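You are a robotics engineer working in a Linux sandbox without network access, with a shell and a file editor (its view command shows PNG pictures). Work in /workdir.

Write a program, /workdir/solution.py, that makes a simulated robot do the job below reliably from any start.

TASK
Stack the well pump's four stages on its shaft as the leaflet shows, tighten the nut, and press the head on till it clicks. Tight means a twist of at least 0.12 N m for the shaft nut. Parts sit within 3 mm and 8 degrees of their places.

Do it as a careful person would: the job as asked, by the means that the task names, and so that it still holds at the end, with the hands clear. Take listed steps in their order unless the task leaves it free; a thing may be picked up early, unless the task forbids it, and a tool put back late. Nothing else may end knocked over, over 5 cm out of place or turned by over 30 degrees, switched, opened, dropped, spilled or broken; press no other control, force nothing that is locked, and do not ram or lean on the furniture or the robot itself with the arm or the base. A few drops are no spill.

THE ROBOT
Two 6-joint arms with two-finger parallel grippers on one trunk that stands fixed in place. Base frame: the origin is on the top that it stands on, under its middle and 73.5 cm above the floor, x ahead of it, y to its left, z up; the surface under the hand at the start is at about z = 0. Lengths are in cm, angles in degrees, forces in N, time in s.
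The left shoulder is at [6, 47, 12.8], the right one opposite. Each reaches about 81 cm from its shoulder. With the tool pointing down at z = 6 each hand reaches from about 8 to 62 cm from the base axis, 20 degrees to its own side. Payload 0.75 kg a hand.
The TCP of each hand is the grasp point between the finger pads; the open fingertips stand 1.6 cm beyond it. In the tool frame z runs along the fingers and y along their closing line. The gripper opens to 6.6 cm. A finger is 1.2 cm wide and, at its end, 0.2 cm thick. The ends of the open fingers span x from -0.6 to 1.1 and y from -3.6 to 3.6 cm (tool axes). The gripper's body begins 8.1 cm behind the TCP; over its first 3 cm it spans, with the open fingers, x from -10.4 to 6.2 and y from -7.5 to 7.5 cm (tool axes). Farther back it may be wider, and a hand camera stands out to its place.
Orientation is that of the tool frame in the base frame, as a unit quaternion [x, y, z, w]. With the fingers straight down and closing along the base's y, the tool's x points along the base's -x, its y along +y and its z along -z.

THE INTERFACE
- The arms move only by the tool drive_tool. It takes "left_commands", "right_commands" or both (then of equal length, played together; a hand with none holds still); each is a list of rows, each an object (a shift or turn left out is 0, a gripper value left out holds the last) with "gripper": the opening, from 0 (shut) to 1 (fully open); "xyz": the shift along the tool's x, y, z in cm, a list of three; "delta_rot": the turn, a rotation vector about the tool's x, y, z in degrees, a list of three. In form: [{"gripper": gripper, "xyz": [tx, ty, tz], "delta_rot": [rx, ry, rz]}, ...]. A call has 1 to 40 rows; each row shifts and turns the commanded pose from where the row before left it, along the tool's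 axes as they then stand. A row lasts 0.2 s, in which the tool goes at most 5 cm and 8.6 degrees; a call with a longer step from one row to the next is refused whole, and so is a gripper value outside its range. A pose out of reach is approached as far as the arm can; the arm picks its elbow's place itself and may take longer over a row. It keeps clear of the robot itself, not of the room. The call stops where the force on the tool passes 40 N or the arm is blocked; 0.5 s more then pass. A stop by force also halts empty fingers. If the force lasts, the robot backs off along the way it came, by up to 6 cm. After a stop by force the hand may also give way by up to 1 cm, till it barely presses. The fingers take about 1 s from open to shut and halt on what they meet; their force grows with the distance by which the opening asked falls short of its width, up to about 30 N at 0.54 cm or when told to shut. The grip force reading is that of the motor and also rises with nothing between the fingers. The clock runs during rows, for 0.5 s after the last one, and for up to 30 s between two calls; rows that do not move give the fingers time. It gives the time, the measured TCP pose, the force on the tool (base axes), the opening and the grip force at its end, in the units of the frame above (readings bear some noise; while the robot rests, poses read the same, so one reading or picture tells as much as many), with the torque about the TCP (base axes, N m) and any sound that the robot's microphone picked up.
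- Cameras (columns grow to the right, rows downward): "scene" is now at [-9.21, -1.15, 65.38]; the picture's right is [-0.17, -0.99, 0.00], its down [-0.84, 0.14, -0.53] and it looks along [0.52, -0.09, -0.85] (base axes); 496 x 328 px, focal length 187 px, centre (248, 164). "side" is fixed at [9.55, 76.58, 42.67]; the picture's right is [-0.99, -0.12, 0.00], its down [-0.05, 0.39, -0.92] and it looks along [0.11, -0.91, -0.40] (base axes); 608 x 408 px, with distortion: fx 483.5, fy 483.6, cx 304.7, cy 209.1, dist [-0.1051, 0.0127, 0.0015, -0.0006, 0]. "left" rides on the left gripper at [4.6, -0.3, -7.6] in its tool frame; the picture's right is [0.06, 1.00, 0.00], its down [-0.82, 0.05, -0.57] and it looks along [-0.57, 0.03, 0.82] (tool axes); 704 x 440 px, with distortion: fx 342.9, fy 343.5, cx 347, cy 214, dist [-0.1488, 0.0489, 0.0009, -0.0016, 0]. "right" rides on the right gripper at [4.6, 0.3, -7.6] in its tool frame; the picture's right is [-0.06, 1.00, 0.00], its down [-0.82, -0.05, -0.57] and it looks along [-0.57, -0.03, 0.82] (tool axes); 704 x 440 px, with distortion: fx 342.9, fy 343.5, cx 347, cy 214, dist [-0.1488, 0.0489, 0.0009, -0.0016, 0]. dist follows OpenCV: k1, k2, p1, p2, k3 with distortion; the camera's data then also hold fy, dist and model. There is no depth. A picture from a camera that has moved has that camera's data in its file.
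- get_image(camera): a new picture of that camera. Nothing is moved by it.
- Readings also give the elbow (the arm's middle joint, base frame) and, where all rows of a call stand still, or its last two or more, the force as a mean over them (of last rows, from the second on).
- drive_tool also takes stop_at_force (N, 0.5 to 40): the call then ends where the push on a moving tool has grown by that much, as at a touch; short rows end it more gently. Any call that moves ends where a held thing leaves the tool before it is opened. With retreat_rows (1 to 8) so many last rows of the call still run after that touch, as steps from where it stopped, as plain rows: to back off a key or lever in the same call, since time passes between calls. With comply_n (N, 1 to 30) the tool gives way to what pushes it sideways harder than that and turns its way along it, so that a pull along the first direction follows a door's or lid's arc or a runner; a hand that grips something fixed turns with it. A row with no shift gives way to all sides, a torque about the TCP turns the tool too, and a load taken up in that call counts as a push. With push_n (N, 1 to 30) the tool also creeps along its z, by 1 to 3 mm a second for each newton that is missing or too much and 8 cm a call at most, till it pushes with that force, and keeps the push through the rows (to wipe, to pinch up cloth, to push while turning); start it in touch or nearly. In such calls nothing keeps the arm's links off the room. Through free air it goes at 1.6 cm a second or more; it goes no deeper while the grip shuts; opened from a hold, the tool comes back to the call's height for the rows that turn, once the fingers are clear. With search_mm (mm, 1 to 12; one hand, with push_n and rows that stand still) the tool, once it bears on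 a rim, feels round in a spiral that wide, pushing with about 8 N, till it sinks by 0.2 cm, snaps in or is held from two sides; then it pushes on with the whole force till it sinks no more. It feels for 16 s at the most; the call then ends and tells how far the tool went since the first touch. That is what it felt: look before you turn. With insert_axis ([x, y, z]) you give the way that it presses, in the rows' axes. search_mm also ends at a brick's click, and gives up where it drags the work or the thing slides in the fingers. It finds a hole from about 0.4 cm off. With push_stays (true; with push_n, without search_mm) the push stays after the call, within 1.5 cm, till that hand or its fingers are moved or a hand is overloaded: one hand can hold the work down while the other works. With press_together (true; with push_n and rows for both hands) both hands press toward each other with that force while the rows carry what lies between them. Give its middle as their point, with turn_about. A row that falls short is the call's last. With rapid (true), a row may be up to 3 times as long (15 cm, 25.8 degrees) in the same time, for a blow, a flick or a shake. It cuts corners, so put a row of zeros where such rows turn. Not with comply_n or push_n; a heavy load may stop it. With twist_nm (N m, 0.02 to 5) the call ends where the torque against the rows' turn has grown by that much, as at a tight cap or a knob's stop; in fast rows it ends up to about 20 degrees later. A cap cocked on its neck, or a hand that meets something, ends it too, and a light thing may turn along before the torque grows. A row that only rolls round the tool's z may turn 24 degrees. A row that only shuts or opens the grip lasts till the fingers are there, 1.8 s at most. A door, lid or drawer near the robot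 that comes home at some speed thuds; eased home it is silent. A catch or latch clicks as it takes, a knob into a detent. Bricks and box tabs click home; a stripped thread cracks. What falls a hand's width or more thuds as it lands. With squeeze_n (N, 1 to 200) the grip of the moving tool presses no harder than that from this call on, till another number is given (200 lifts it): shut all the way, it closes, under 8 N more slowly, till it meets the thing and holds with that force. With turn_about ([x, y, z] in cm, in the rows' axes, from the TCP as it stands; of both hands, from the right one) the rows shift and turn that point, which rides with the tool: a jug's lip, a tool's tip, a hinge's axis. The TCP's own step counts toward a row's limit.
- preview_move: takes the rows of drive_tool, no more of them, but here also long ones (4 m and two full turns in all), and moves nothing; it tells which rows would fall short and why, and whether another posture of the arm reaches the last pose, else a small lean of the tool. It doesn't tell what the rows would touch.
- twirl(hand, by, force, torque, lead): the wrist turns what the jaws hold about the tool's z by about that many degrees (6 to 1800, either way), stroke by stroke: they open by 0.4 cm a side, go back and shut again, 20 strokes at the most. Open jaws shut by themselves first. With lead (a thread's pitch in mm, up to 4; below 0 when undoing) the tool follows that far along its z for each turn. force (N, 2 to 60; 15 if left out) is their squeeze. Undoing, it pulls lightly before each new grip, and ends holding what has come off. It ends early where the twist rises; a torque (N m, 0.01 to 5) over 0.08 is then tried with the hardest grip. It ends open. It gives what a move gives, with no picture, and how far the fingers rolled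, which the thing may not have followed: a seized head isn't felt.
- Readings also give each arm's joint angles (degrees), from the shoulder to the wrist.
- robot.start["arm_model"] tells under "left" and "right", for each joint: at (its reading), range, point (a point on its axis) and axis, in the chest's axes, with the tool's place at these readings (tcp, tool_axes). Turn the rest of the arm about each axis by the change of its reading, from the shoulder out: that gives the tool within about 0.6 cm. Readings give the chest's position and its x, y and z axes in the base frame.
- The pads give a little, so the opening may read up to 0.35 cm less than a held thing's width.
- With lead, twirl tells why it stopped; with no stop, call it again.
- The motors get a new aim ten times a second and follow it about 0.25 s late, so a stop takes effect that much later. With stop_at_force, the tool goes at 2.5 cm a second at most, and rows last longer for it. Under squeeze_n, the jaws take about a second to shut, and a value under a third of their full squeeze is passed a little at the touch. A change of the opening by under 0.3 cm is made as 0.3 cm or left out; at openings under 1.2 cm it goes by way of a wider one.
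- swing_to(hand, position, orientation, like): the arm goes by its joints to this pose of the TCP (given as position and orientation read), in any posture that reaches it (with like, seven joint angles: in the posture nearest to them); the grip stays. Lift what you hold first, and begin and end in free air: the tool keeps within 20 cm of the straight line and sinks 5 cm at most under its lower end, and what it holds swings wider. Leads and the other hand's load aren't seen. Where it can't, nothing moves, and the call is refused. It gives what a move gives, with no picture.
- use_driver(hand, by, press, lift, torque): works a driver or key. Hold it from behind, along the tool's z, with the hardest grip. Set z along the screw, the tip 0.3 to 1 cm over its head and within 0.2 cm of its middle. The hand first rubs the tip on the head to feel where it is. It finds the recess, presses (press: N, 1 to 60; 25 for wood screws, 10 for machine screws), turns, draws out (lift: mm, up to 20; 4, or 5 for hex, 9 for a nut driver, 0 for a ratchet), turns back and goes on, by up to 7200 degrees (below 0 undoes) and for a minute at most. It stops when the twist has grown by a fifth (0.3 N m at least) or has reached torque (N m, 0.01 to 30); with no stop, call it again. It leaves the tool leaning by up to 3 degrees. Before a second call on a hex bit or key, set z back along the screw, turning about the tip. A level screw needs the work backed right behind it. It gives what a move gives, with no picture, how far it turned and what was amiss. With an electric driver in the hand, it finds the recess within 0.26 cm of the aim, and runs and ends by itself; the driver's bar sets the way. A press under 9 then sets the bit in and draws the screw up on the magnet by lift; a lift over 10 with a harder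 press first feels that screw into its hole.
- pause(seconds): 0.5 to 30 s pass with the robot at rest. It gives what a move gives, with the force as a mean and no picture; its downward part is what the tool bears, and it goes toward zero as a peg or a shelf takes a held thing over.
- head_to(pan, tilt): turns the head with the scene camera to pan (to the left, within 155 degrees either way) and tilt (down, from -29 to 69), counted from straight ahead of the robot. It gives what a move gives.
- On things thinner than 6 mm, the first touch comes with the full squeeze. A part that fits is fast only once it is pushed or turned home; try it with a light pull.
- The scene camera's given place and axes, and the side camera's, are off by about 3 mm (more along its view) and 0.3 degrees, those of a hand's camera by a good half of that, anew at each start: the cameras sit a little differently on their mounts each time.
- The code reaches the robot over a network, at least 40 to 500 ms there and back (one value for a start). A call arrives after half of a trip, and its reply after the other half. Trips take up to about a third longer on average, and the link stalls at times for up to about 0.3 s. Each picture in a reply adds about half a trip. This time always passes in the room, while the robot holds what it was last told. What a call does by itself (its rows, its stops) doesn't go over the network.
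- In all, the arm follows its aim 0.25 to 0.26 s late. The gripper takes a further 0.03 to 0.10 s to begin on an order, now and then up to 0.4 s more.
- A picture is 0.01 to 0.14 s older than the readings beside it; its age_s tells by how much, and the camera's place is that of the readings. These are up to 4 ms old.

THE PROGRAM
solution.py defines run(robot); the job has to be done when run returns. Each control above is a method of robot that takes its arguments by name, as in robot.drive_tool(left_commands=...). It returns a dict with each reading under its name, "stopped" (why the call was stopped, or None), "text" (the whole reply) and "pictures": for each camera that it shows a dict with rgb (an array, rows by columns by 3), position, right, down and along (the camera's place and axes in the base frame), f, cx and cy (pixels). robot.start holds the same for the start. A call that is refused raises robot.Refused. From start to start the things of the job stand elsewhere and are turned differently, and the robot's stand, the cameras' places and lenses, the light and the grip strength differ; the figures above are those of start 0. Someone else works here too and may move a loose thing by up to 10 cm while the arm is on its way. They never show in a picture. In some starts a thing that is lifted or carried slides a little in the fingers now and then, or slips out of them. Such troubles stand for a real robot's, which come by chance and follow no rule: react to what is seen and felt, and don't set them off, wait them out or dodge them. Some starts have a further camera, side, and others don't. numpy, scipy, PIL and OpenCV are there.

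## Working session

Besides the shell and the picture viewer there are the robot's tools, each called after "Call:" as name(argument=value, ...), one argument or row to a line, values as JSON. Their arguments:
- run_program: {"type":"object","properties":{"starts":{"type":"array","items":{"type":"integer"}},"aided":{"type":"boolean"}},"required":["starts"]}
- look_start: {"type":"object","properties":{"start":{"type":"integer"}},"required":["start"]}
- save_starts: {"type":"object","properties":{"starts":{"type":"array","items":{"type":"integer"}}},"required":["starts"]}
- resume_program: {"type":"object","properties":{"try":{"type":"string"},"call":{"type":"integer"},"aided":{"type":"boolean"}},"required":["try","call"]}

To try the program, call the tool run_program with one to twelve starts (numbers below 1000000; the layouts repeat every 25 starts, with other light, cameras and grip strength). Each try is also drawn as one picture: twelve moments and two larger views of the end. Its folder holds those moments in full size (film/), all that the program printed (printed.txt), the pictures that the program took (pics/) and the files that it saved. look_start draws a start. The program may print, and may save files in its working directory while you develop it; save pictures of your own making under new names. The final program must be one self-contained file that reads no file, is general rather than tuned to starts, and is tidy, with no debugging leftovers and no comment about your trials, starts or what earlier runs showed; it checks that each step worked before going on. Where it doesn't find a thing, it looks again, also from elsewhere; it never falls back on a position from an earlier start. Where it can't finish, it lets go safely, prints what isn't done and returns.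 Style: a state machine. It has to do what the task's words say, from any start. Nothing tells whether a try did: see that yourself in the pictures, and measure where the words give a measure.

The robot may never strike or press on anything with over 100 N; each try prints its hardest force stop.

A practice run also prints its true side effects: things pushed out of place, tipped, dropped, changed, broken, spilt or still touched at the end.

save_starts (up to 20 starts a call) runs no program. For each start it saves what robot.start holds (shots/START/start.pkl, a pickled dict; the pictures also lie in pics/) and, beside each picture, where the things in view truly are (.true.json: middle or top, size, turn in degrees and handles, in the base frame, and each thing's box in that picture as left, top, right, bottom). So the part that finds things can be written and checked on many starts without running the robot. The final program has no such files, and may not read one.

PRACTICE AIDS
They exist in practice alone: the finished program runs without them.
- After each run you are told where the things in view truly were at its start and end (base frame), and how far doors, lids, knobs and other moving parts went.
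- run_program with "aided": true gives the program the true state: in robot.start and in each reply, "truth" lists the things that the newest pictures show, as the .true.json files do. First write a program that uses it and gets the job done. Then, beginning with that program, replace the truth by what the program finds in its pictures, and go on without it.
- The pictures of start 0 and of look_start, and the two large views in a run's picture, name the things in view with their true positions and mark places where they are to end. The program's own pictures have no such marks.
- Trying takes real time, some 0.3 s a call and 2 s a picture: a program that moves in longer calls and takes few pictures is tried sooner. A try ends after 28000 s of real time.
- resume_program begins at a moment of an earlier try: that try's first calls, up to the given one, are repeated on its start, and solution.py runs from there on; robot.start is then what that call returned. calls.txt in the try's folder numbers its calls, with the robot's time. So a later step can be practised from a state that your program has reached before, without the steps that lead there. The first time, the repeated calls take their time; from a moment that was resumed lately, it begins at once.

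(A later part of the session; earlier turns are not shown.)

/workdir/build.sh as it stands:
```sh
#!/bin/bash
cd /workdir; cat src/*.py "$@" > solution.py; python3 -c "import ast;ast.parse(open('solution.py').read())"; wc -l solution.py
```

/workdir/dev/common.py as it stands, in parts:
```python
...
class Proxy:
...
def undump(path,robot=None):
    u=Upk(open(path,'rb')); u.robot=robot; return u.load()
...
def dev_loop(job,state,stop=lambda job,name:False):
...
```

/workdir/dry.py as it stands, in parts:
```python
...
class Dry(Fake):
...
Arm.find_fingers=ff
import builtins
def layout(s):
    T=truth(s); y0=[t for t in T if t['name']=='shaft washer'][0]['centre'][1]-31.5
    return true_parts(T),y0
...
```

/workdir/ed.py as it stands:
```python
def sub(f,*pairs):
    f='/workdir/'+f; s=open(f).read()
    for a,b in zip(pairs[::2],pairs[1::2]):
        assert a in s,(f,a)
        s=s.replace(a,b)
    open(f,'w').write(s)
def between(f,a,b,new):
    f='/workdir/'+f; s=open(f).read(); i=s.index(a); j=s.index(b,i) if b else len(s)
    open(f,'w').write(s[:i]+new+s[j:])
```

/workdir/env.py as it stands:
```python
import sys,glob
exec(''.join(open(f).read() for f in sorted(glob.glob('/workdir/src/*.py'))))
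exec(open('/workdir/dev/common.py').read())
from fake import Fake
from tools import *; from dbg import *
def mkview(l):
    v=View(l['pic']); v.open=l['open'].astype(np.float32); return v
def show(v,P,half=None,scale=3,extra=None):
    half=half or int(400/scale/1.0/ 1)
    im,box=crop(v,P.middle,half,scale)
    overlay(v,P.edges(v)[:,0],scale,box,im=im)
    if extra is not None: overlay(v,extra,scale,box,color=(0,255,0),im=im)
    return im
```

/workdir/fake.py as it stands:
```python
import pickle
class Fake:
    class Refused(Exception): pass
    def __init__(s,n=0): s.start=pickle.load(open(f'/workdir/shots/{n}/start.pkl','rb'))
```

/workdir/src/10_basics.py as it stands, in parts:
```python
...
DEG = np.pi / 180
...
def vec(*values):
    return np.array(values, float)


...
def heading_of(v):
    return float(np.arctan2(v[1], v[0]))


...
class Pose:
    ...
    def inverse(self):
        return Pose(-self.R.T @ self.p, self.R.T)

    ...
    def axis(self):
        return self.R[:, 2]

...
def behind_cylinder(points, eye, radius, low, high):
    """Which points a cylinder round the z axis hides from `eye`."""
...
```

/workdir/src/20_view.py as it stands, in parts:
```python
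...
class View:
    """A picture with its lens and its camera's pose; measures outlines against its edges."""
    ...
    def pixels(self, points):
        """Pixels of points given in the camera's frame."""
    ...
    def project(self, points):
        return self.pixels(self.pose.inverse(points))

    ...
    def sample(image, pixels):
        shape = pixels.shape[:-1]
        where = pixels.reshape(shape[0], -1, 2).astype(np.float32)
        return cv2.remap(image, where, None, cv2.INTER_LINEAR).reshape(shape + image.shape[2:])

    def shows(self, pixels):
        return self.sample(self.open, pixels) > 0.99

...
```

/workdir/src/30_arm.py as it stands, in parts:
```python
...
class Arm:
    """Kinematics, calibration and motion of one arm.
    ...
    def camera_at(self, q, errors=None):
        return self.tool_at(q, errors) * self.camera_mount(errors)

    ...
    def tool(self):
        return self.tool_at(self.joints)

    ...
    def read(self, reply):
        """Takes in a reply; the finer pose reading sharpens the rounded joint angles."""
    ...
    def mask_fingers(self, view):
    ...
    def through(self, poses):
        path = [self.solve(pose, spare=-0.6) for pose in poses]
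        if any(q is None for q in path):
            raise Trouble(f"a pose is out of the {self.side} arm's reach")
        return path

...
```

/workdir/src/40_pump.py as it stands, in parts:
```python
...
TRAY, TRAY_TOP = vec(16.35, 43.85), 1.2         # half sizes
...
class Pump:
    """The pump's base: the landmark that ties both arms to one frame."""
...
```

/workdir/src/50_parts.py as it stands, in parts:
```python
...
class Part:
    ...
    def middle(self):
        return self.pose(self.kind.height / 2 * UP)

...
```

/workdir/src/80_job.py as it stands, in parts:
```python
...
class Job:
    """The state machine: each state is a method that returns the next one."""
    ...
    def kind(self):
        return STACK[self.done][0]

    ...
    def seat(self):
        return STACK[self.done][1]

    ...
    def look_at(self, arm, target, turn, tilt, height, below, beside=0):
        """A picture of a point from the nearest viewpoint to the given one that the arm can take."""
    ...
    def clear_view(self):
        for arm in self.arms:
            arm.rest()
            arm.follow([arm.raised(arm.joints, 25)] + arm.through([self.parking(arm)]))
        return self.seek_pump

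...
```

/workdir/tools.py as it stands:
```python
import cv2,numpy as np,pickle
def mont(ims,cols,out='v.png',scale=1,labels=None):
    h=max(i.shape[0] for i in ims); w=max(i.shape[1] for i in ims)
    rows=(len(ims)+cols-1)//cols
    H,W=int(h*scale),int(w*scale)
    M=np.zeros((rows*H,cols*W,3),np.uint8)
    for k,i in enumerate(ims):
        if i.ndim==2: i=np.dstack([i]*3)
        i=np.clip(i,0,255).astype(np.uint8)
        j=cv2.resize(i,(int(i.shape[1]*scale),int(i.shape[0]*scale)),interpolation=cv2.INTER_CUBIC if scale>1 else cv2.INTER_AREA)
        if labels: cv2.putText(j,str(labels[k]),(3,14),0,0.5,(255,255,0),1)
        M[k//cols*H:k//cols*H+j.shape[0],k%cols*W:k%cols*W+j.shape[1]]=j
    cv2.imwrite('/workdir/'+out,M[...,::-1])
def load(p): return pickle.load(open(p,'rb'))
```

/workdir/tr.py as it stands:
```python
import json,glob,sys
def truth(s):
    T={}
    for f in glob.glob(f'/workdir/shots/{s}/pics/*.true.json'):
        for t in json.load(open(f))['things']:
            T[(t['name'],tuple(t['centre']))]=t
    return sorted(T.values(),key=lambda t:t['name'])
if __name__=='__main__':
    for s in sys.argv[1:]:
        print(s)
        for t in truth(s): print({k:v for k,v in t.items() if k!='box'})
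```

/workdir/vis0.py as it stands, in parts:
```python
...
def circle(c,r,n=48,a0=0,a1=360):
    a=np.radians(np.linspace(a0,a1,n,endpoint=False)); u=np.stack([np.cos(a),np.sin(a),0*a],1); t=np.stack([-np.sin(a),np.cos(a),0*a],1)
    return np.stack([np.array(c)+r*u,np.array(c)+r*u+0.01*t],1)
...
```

View /workdir/v.png

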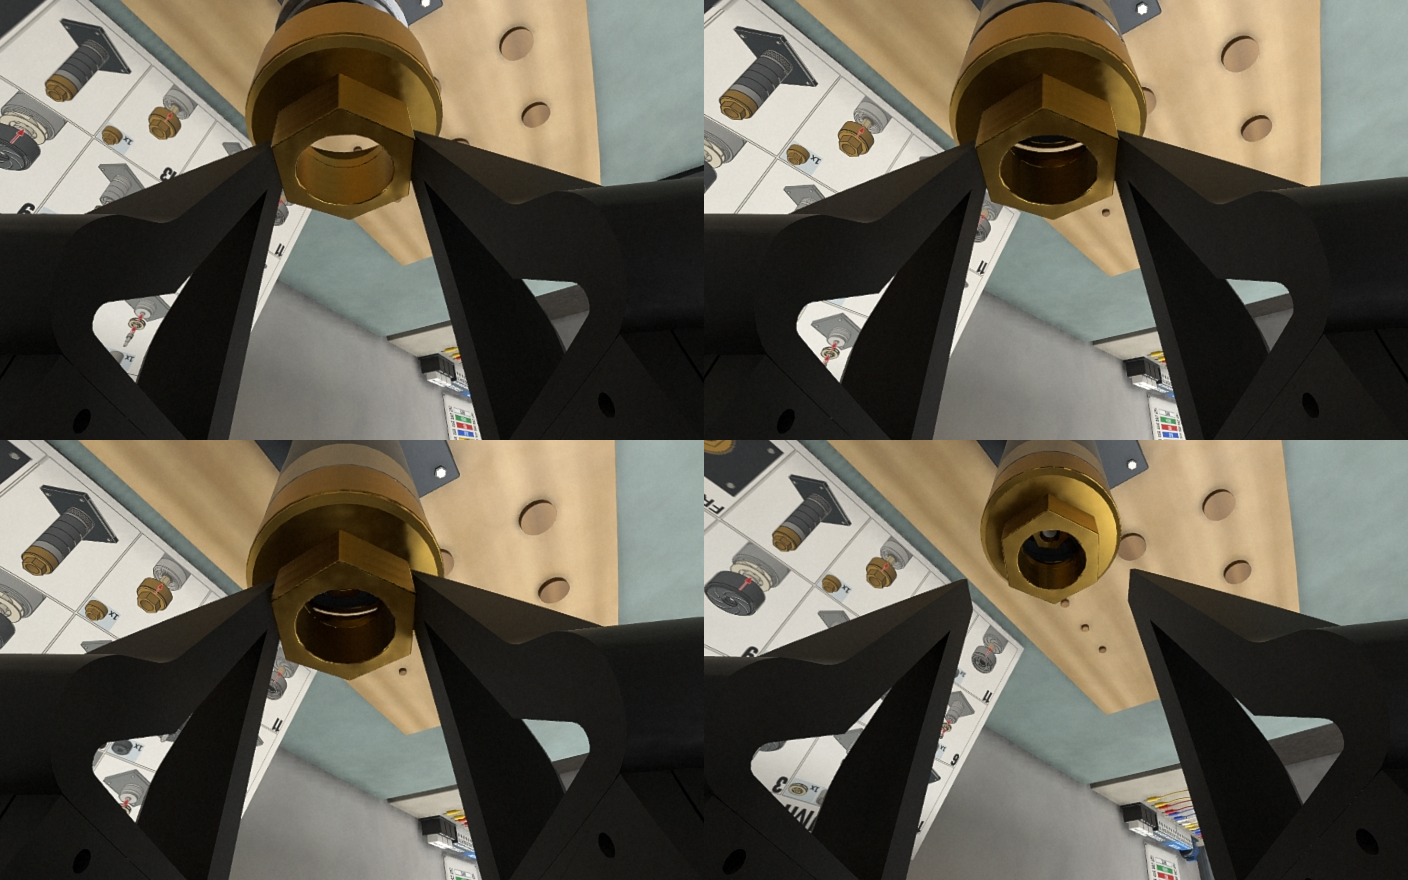

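```bash
cd /workdir; cat > /tmp/a.py <<'E'
exec(open('/workdir/env.py').read())
L=undump('runs/017_start0/log.pkl')+undump('runs/018_start0/log.pkl')+undump('runs/016_start0/log.pkl')
# orthophoto of leaflet
u=np.arange(24,-24,-0.03); w=np.arange(34,0,-0.03)
U,W=np.meshgrid(u,w)
P=np.stack([35.2+19+W*np.sin(30*DEG),-10+U,W*np.cos(30*DEG)],-1)
best=np.zeros(U.shape); out=np.zeros(U.shape+(3,),np.uint8)
n=vec(-np.cos(30*DEG),0,np.sin(30*DEG))
sc=[]
for i,l in enumerate(L):
    v=mkview(l); c=v.pose.inverse(P[::10,::10]); px=v.pixels(c)
    ok=v.shows(px)&(c[...,2]>1)&(np.abs(c[...,0]/c[...,2])<1.3)&(np.abs(c[...,1]/c[...,2])<0.8)
    r=v.pose.p-P[::10,::10]; d=np.linalg.norm(r,axis=-1)
    q=ok*(r@n)/d**3*(W[::10,::10]<12)*(U[::10,::10]<0)
    sc.append(q.sum())
ims=[]
for i in np.argsort(sc)[::-1][:4]:
    v=mkview(L[i]); S=P[-520:,700:]
    ims.append(v.sample(v.rgb,v.project(S)))
mont(ims,2)
E
python3 /tmp/a.py; python3 -c "
from PIL import Image
im=Image.open('/workdir/runs/018_start0/film/11_1063s.png'); print(im.size)"; ls runs/018_start0/pics | tail -8
```

```text
(640, 400)
599_right.json
599_right.png
606_right.json
606_right.png
613_right.json
613_right.png
617_right.json
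617_right.png
```

View /workdir/v.png

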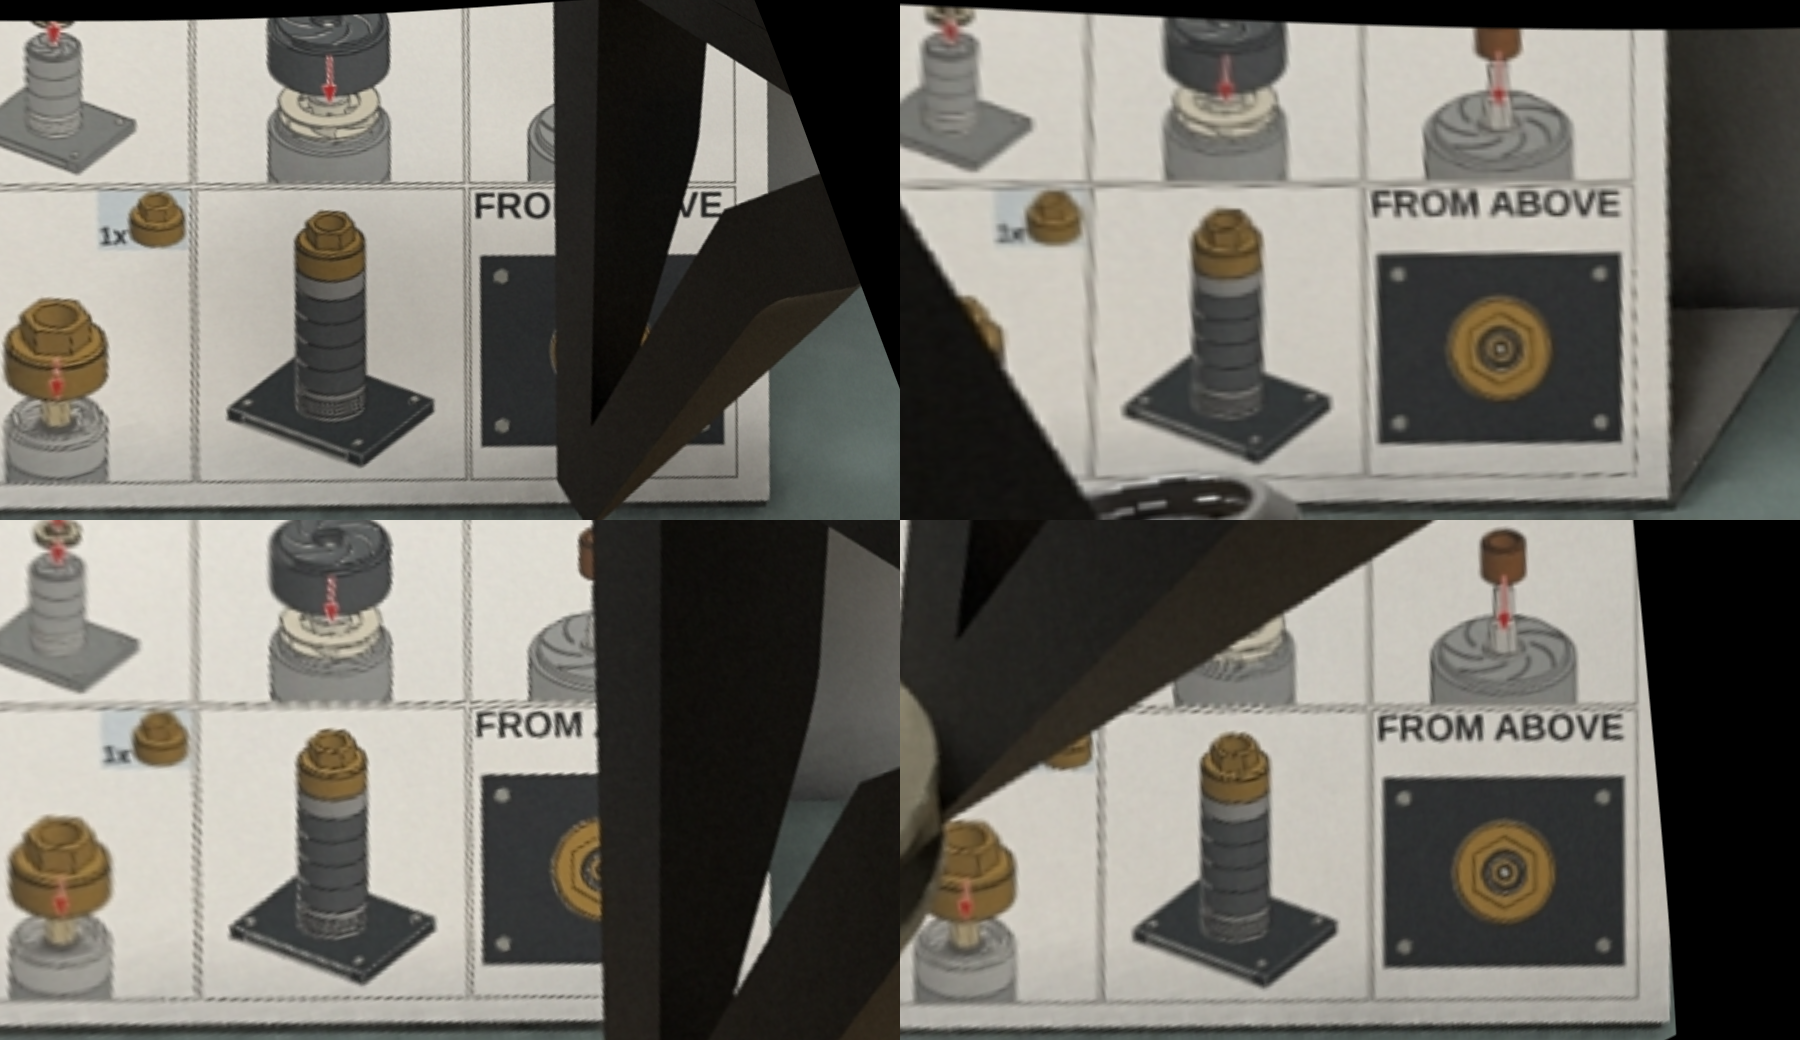

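```bash
cd /workdir
cat > cov.py <<'E'
exec(open('/workdir/dry.py').read().split("if __name__")[0])
pic=Fake(0).start['pictures']
def dl(self):
    v=View(pic[self.side],self.camera_at(self.joints)); v.opening=6.6; self.mask_fingers(v); return v
Arm.look=dl
SP=eval(sys.argv[1]); ims=[]
for y0 in (-15,-10,0,5):
    R=Dry(0); R.pics=0; job=Job(R); R.job=job; job.pump=Pump(Pose(vec(35.2,y0,0))); job.clear_view()
    X,Y=np.meshgrid(np.arange(60,8,-0.25),np.arange(y0+52,y0-52,-0.25),indexing='ij'); G=np.stack([X,Y,X*0+2],-1)
    best=np.zeros(X.shape); t0=R.t; out=[]
    for arm in job.arms:
        s=np.sign(arm.shoulder[1])
        for x,y in SP:
            v=job.look_at(arm,job.pump.pose(vec(x,s*y,1.2)),0,*eval(sys.argv[2]))
            if v is None: out.append('None'); continue
            out.append('%.0f'%(np.arccos(-arm.tool.axis[2])/DEG))
            c=v.pose.inverse(G); px=v.pixels(c); ok=v.shows(px)&(np.abs(c[...,0]/c[...,2])<1.3)&(np.abs(c[...,1]/c[...,2])<0.8)&(c[...,2]>0)
            ok=cv2.erode(ok.astype(np.uint8),np.ones((9,9)))>0
            ok&=~behind_cylinder(job.pump.pose.inverse(G).reshape(-1,3),job.pump.pose.inverse(v.pose.p),3,0,5.5).reshape(X.shape)
            r=v.pose.p-G; d=np.linalg.norm(r,axis=-1)
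            best=np.maximum(best,ok*343/d*np.sqrt(r[...,2]/d))
    print(y0,out,'sim',R.t-t0)
    im=cv2.applyColorMap(np.clip(best*20,0,255).astype(np.uint8),cv2.COLORMAP_JET)[...,::-1].copy()
    for s in range(25):
        P,yy=layout(s)
        if abs(yy-y0)<1:
            for p in P: cv2.circle(im,(int((y0+52-p.middle[1])*4),int((60-p.middle[0])*4)),2 if p.kind.radius<2 else 5,(0,0,0),1)
    ims.append(im)
mont(ims,2,scale=1.6)
E
python3 cov.py "[(-12,8),(11,8),(11,22),(-12,22),(-12,35),(11,35)]" "(-10,23,20)"
```

```text
-15 ['10', '10', '10', '10', '10', '10', '0', '15', '0', '10', '10', '10'] sim 35.300000000000004Traceback (most recent call last):
  File "/workdir/cov.py", line 25, in <module>
    P,yy=layout(s)
         ~~~~~~^^^
  File "<string>", line 30, in layout
IndexError: list index out of range
```

View /workdir/v.png

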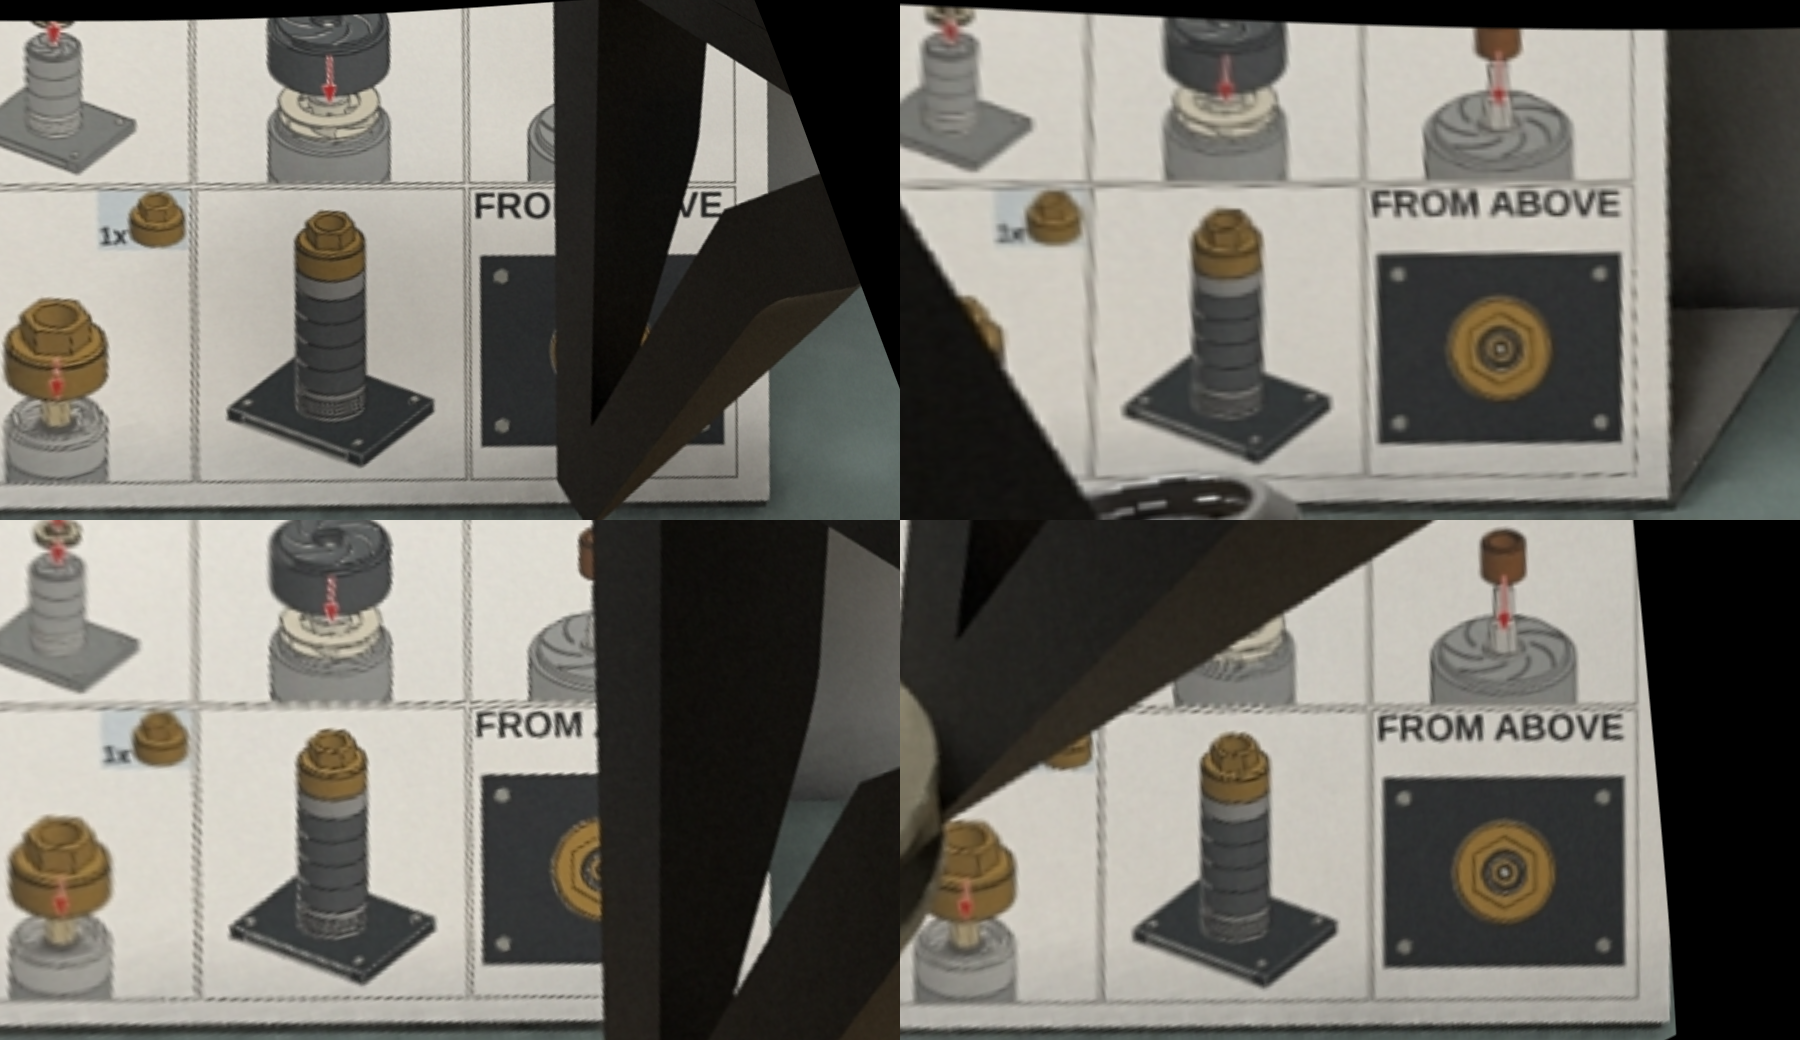

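```bash
cd /workdir; python3 - <<'E'
from ed import *
sub('dry.py',"""T=truth(s); y0=[t for t in T if t['name']=='shaft washer'][0]['centre'][1]-31.5""","""T=truth(s); y0=Y0[s%25]""","import builtins","""import builtins
Y0={s:y for y,ss in {-15:(14,22),-10:(0,1,2,3,5,7,9,17,20,21,23,24),-5:(16,),0:(4,8,10,11,12,13,15,18),5:(6,19)}.items() for s in ss}""")
E
python3 cov.py "[(-12,8),(11,8),(11,22),(-12,22),(-12,35),(11,35)]" "(-10,23,20)"
```

```text
-15 ['10', '10', '10', '10', '10', '10', '0', '15', '0', '10', '10', '10'] sim 35.300000000000004
-10 ['10', '10', '10', '10', '10', '10', '5', '10', '0', '10', '10', '10'] sim 35.1
0 ['10', '0', '10', '10', '10', '10', '10', '0', '10', '10', '10', '10'] sim 35.1
5 ['10', '5', '5', '10', '10', '10', '10', '5', '10', '10', '10', '10'] sim 35.699999999999996
```

View /workdir/v.png

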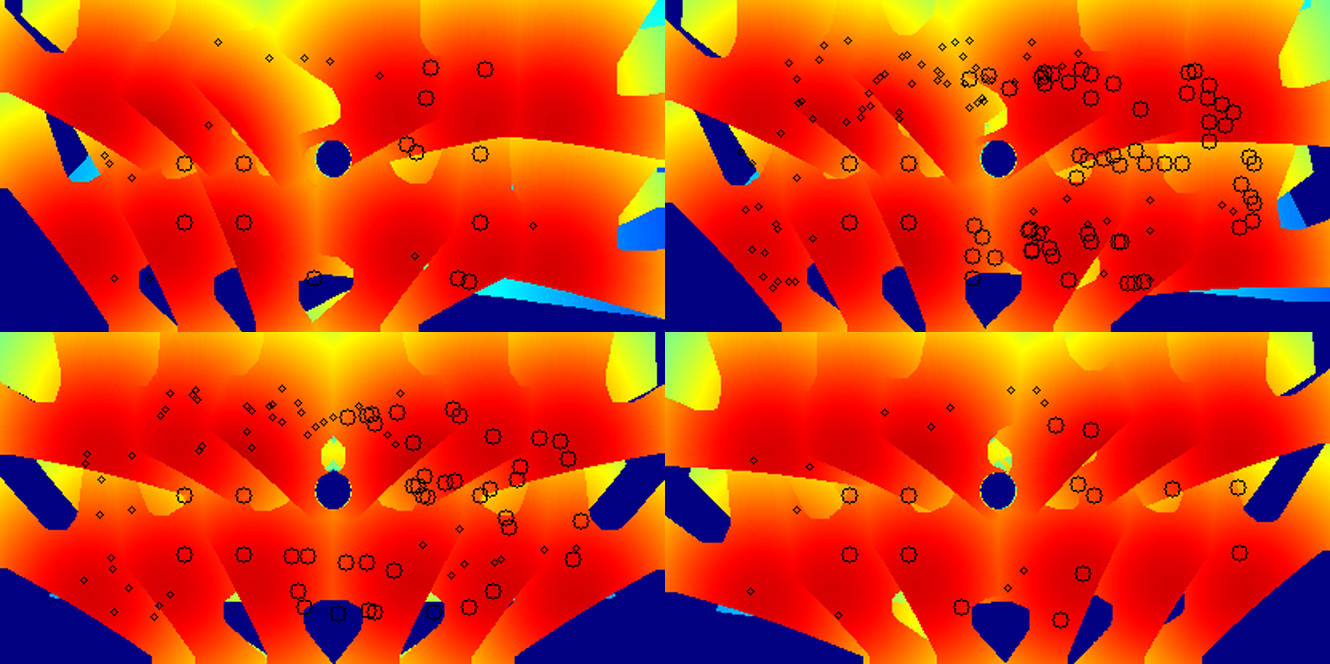

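```bash
cd /workdir; cat > cov2.py <<'E'
exec(open('/workdir/dry.py').read().split("if __name__")[0])
pic=Fake(0).start['pictures']
R=Dry(0); job=Job(R); R.job=job; R.pics=0
VV={}
for a in job.arms:
    v=View(pic[a.side]); v.opening=6.6; a.mask_fingers(v); v.open=cv2.erode(v.open,np.ones((31,31))); VV[a.side]=v
def dl(self):
    v=VV[self.side]; v.pose=self.camera_at(self.joints); return v
Arm.look=dl
def go(self,arm,goal,*a,**k): arm.joints=arm.through([goal])[0]
Job.go=go; Job.make_way_for=lambda s,a:None
X,Y=np.meshgrid(np.arange(21,-22.1,-1.),np.arange(44,-44.1,-1.),indexing='ij'); G0=np.stack([X,Y,X*0+2],-1)
C={}
cands=[(x,y) for x in (-19,-16,-13,-10,-6,-2,2,6,9,12) for y in range(0,43,3)]
for c in cands:
    maps=[]
    for y0 in (-15,-10,0,5):
        job.pump=Pump(Pose(vec(35.2,y0,0))); G=job.pump.pose(G0); best=np.zeros(X.shape)
        for arm in job.arms:
            v=job.look_at(arm,job.pump.pose(vec(c[0],np.sign(arm.shoulder[1])*c[1],1.2)),0,-10,23,20)
            if v is None: continue
            k=v.pose.inverse(G); px=v.pixels(k); ok=v.shows(px)&(np.abs(k[...,0]/k[...,2])<1.3)&(np.abs(k[...,1]/k[...,2])<0.8)&(k[...,2]>0)
            ok&=~behind_cylinder(G0.reshape(-1,3),job.pump.pose.inverse(v.pose.p),3.5,0,6).reshape(X.shape)
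            r=v.pose.p-G; d=np.linalg.norm(r,axis=-1)
            best=np.maximum(best,ok*343/d*(r[...,2]/d))
        W=np.ones(X.shape)
        for arm in job.arms: W*=np.linalg.norm((G-arm.shoulder)[...,:2],axis=-1)>17
        maps.append(np.where(W>0,best,10))
    C[c]=np.array(maps)
def score(S): return -((np.maximum(10-np.max([C[c] for c in S],0),0))**2).mean()
rng=np.random.default_rng(0)
for n in (6,7):
  for rep in range(3):
    S=[cands[i] for i in rng.choice(len(cands),n)]
    for it in range(4):
        for k in range(n): S[k]=max(cands,key=lambda c:score(S[:k]+[c]+S[k+1:]))
    print(n,sorted(S),score(S))
E
python3 cov2.py
```

```text
6 [(-19, 18), (-13, 30), (-10, 42), (2, 6), (9, 24), (12, 15)] -2.0793454775725424
6 [(-19, 12), (-19, 30), (-13, 39), (6, 9), (6, 21), (9, 36)] -1.8233876907304498
6 [(-19, 30), (-16, 9), (-13, 39), (9, 6), (9, 24), (9, 39)] -1.8602485581782517
7 [(-19, 0), (-13, 39), (-10, 18), (-10, 30), (9, 6), (9, 39), (12, 21)] -1.435865136881355
7 [(-19, 18), (-13, 30), (-13, 39), (-6, 3), (9, 24), (9, 36), (12, 6)] -1.3789233323138737
7 [(-19, 12), (-19, 30), (-13, 39), (-2, 12), (6, 24), (9, 39), (12, 3)] -1.4760404931097846
```

```bash
cd /workdir; cat > dev/s1.py <<'E'
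SPOTS=[(9,6),(9,24),(9,39),(-13,39),(-19,30),(-16,9)]
def survey(self):
    for arm in self.arms[::-1]:
        for x,y in SPOTS: self.look_at(arm,self.pump.pose(vec(x,np.sign(arm.shoulder[1])*y,TRAY_TOP)),0,-10,23,20)
    print('pump',self.pump.pose.p.round(2),round(heading_of(self.pump.pose.R[:,0])/DEG,1),[(len(a.sightings),(a.errors[:6]/DEG).round(1),a.errors[6:9].round(1)) for a in self.arms])
Job.survey=survey
def run(robot):
    t=time.time(); job=Job(Proxy(robot)); dev_loop(job,job.clear_view); print('wall',t%10000,time.time()%10000)
E
./build.sh dev/common.py dev/s1.py
```

```text
1279 solution.py
```

Call:
run_program(
  starts=[2,7,14,10],
  aided=true,
)

```text
start 2: the program ran to its end; ended at 100 s after 56 calls; force stops 0; side effects: none; picture: runs/019_start2/film.png
truly, at the start (base frame, cm): stage impeller middle [25.2, 4.0, 2.4], turned -90.0 degrees; steel spacer middle [44.1, -7.8, 1.8], turned -15.0 degrees; stage diffuser middle [15.6, -30.4, 1.4], turned -164.0 degrees; stage impeller middle [25.2, 13.2, 2.4], turned -78.0 degrees; steel spacer middle [49.5, -6.5, 1.8], turned 88.0 degrees; stage diffuser middle [24.0, -14.8, 2.6], turned 126.0 degrees; stage impeller middle [34.4, 4.0, 2.4], turned -66.0 degrees; steel spacer middle [53.5, -3.3, 0.8], turned -93.0 degrees; stage diffuser middle [34.1, -29.0, 2.6], turned -127.0 degrees; stage impeller middle [34.4, 13.2, 2.4], turned -54.0 degrees; steel spacer middle [41.4, 18.9, 1.8], turned -109.0 degrees; stage diffuser middle [37.9, -43.1, 2.6], turned -57.0 degrees; bronze bush middle [20.3, 26.4, 2.0], turned 48.0 degrees; bearing spider middle [48.6, -17.4, 2.5], turned 49.0 degrees; shaft washer middle [32.2, 21.5, 2.1], turned -90.0 degrees; shaft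 nut middle [25.3, -27.2, 2.0], turned -115.0 degrees
truly, at the end (base frame, cm): stage impeller middle [25.2, 4.0, 2.4], turned -90.0 degrees; steel spacer middle [44.1, -7.8, 1.8], turned -15.0 degrees; stage diffuser middle [15.6, -30.4, 1.4], turned -164.0 degrees; stage impeller middle [25.2, 13.2, 2.4], turned -78.0 degrees; steel spacer middle [49.5, -6.5, 1.8], turned 88.0 degrees; stage diffuser middle [24.0, -14.8, 2.6], turned 126.0 degrees; stage impeller middle [34.4, 4.0, 2.4], turned -66.0 degrees; steel spacer middle [53.5, -3.3, 0.8], turned -93.0 degrees; stage diffuser middle [34.1, -29.0, 2.6], turned -127.0 degrees; stage impeller middle [34.4, 13.2, 2.4], turned -54.0 degrees; steel spacer middle [41.4, 18.9, 1.8], turned -109.0 degrees; stage diffuser middle [37.9, -43.1, 2.6], turned -57.0 degrees; bronze bush middle [20.3, 26.4, 2.0], turned 48.0 degrees; bearing spider middle [48.6, -17.4, 2.5], turned 49.0 degrees; shaft washer middle [32.2, 21.5, 2.1], turned -90.0 degrees; shaft nut middle [25.3, -27.2, 2.0], turned -115.0 degrees
[0] t=0 real=0 clear_view 0
[4] t=9 real=8 seek_pump 0
[6] t=0 real=10 calibrate 0
[31] t=0 real=72 survey 0
pump [35.99 -9.37  0.  ] 0.3 [(6, array([ 0.4,  0.3, -0.1, -0.5, -2.3,  5.1]), array([ 0.1,  0.5, -0. ])), (6, array([-0.2, -0.2, -0.2,  1.1,  1.5, -3.6]), array([ 1. ,  0.4, -0.2]))]
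wall 497.5765244960785 621.6649384498596

start 7: the program ran to its end; ended at 105 s after 56 calls; force stops 0; side effects: none; picture: runs/019_start7/film.png
truly, at the start (base frame, cm): stage impeller middle [25.2, 4.0, 2.4], turned -90.0 degrees; steel spacer middle [41.6, 11.4, 1.8], turned -58.0 degrees; stage diffuser middle [23.3, -16.4, 2.6], turned 62.0 degrees; stage impeller middle [25.2, 13.2, 2.4], turned -78.0 degrees; steel spacer middle [47.3, -9.1, 1.8], turned -40.0 degrees; stage diffuser middle [29.2, -49.7, 2.6], turned -66.0 degrees; stage impeller middle [34.4, 4.0, 2.4], turned -66.0 degrees; steel spacer middle [51.5, 4.2, 1.8], turned 28.0 degrees; stage diffuser middle [42.4, -46.8, 2.6], turned -10.0 degrees; stage impeller middle [34.4, 13.2, 2.4], turned -54.0 degrees; steel spacer middle [36.2, 30.1, 1.8], turned -83.0 degrees; stage diffuser middle [34.8, -24.1, 2.6], turned -109.0 degrees; bronze bush middle [16.0, 24.5, 0.8], turned 116.0 degrees; bearing spider middle [47.8, -16.8, 2.5], turned 9.0 degrees; shaft washer middle [32.2, 21.5, 2.1], turned -90.0 degrees; shaft nut middle [17.1, -26.7, 0.8], turned 73.0 degrees
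truly, at the end (base frame, cm): stage impeller middle [25.2, 4.0, 2.4], turned -90.0 degrees; steel spacer middle [41.6, 11.4, 1.8], turned -58.0 degrees; stage diffuser middle [23.3, -16.4, 2.6], turned 62.0 degrees; stage impeller middle [25.2, 13.2, 2.4], turned -78.0 degrees; steel spacer middle [47.3, -9.1, 1.8], turned -40.0 degrees; stage diffuser middle [29.2, -49.7, 2.6], turned -66.0 degrees; stage impeller middle [34.4, 4.0, 2.4], turned -66.0 degrees; steel spacer middle [51.5, 4.2, 1.8], turned 28.0 degrees; stage diffuser middle [42.4, -46.8, 2.6], turned -10.0 degrees; stage impeller middle [34.4, 13.2, 2.4], turned -54.0 degrees; steel spacer middle [36.2, 30.1, 1.8], turned -83.0 degrees; stage diffuser middle [34.8, -24.1, 2.6], turned -109.0 degrees; bronze bush middle [16.0, 24.5, 0.8], turned 116.0 degrees; bearing spider middle [47.8, -16.8, 2.5], turned 9.0 degrees; shaft washer middle [32.2, 21.5, 2.1], turned -90.0 degrees; shaft nut middle [17.1, -26.7, 0.8], turned 73.0 degrees
[0] t=0 real=0 clear_view 0
[4] t=10 real=9 seek_pump 0
[6] t=0 real=12 calibrate 0
[31] t=0 real=77 survey 0
pump [35.09 -9.78  0.  ] -0.1 [(6, array([-0.3, -0. , -0.1,  0.7, -0.7,  1.7]), array([-0.4,  0.2, -0.1])), (6, array([-0.1, -0.4,  0.2, -0.5, -0.6,  2.7]), array([-0. ,  0.3, -0.2]))]
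wall 497.176212310791 626.2223403453827

start 14: the program ran to its end; ended at 90 s after 56 calls; force stops 0; side effects: none; picture: runs/019_start14/film.png
truly, at the start (base frame, cm): stage impeller middle [25.2, -1.0, 2.4], turned -90.0 degrees; steel spacer middle [48.2, -22.3, 1.8], turned 106.0 degrees; stage diffuser middle [16.5, -12.0, 2.1], turned 50.0 degrees; stage impeller middle [25.2, 8.2, 2.4], turned -78.0 degrees; steel spacer middle [40.5, 4.3, 1.8], turned 102.0 degrees; stage diffuser middle [16.4, -34.6, 2.1], turned -156.0 degrees; stage impeller middle [34.4, -1.0, 2.4], turned -66.0 degrees; steel spacer middle [53.4, 2.9, 0.8], turned 90.0 degrees; stage diffuser middle [37.5, -26.5, 2.6], turned -178.0 degrees; stage impeller middle [34.4, 8.2, 2.4], turned -54.0 degrees; steel spacer middle [35.7, 20.6, 1.8], turned -42.0 degrees; stage diffuser middle [35.9, -38.2, 2.6], turned 150.0 degrees; bronze bush middle [16.5, 13.6, 0.9], turned -81.0 degrees; bearing spider middle [49.5, -30.4, 2.5], turned 101.0 degrees; shaft washer middle [32.2, 16.5, 2.1], turned -90.0 degrees; shaft nut middle [20.0, -27.8, 2.0], turned -10.0 degrees
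truly, at the end (base frame, cm): stage impeller middle [25.2, -1.0, 2.4], turned -90.0 degrees; steel spacer middle [48.2, -22.3, 1.8], turned 106.0 degrees; stage diffuser middle [16.5, -12.0, 2.1], turned 50.0 degrees; stage impeller middle [25.2, 8.2, 2.4], turned -78.0 degrees; steel spacer middle [40.5, 4.3, 1.8], turned 102.0 degrees; stage diffuser middle [16.4, -34.6, 2.1], turned -156.0 degrees; stage impeller middle [34.4, -1.0, 2.4], turned -66.0 degrees; steel spacer middle [53.4, 2.9, 0.8], turned 90.0 degrees; stage diffuser middle [37.5, -26.5, 2.6], turned -178.0 degrees; stage impeller middle [34.4, 8.2, 2.4], turned -54.0 degrees; steel spacer middle [35.7, 20.6, 1.8], turned -42.0 degrees; stage diffuser middle [35.9, -38.2, 2.6], turned 150.0 degrees; bronze bush middle [16.5, 13.6, 0.9], turned -81.0 degrees; bearing spider middle [49.5, -30.4, 2.5], turned 101.0 degrees; shaft washer middle [32.2, 16.5, 2.1], turned -90.0 degrees; shaft nut middle [20.0, -27.8, 2.0], turned -10.0 degrees
[0] t=0 real=0 clear_view 0
[4] t=8 real=8 seek_pump 0
[6] t=0 real=10 calibrate 0
[31] t=0 real=70 survey 0
pump [ 35.92 -14.64   0.  ] 0.1 [(6, array([ 1. , -0.2,  0.1, -2.7, -0.3,  1.4]), array([ 0.7,  0.4, -0.2])), (6, array([-0.2, -0. ,  0.1,  1.7, -0.3,  0.2]), array([ 0.3, -0.1, -0.1]))]
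wall 497.45319080352783 615.6830379962921

start 10: the program ran to its end; ended at 108 s after 56 calls; force stops 0; side effects: none; picture: runs/019_start10/film.png
truly, at the start (base frame, cm): stage impeller middle [25.2, 14.0, 2.4], turned -90.0 degrees; steel spacer middle [45.1, 2.6, 1.8], turned -35.0 degrees; stage diffuser middle [16.1, -6.7, 2.0], turned 164.0 degrees; stage impeller middle [25.2, 23.2, 2.4], turned -78.0 degrees; steel spacer middle [45.9, 7.8, 1.8], turned 11.0 degrees; stage diffuser middle [16.9, 4.4, 2.1], turned 109.0 degrees; stage impeller middle [34.4, 14.0, 2.4], turned -66.0 degrees; steel spacer middle [50.9, 21.4, 1.8], turned 127.0 degrees; stage diffuser middle [34.4, -14.0, 2.6], turned -90.0 degrees; stage impeller middle [34.4, 23.2, 2.4], turned -54.0 degrees; steel spacer middle [47.0, 27.0, 1.8], turned -94.0 degrees; stage diffuser middle [39.0, -29.4, 2.6], turned 169.0 degrees; bronze bush middle [24.7, 34.7, 2.0], turned 83.0 degrees; bearing spider middle [42.7, -12.6, 2.5], turned 6.0 degrees; shaft washer middle [32.2, 31.5, 2.1], turned -90.0 degrees; shaft nut middle [21.9, -18.5, 2.0], turned 171.0 degrees
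truly, at the end (base frame, cm): stage impeller middle [25.2, 14.0, 2.4], turned -90.0 degrees; steel spacer middle [45.1, 2.6, 1.8], turned -35.0 degrees; stage diffuser middle [16.1, -6.7, 2.0], turned 164.0 degrees; stage impeller middle [25.2, 23.2, 2.4], turned -78.0 degrees; steel spacer middle [45.9, 7.8, 1.8], turned 11.0 degrees; stage diffuser middle [16.9, 4.4, 2.1], turned 109.0 degrees; stage impeller middle [34.4, 14.0, 2.4], turned -66.0 degrees; steel spacer middle [50.9, 21.4, 1.8], turned 127.0 degrees; stage diffuser middle [34.4, -14.0, 2.6], turned -90.0 degrees; stage impeller middle [34.4, 23.2, 2.4], turned -54.0 degrees; steel spacer middle [47.0, 27.0, 1.8], turned -94.0 degrees; stage diffuser middle [39.0, -29.4, 2.6], turned 169.0 degrees; bronze bush middle [24.7, 34.7, 2.0], turned 83.0 degrees; bearing spider middle [42.7, -12.6, 2.5], turned 6.0 degrees; shaft washer middle [32.2, 31.5, 2.1], turned -90.0 degrees; shaft nut middle [21.9, -18.5, 2.0], turned 171.0 degrees
[0] t=0 real=0 clear_view 0
[4] t=7 real=6 seek_pump 0
[6] t=0 real=9 calibrate 0
[31] t=0 real=81 survey 0
pump [35.81  0.48  0.  ] -0.1 [(6, array([-0.4, -0.5,  0.1,  1.7,  1.4,  3.9]), array([ 1.3,  0.4, -0.1])), (6, array([-0.2,  0. ,  0.1,  0.9,  1.2,  1.4]), array([ 1. ,  0.3, -0. ]))]
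wall 497.1080434322357 631.4059836864471
```

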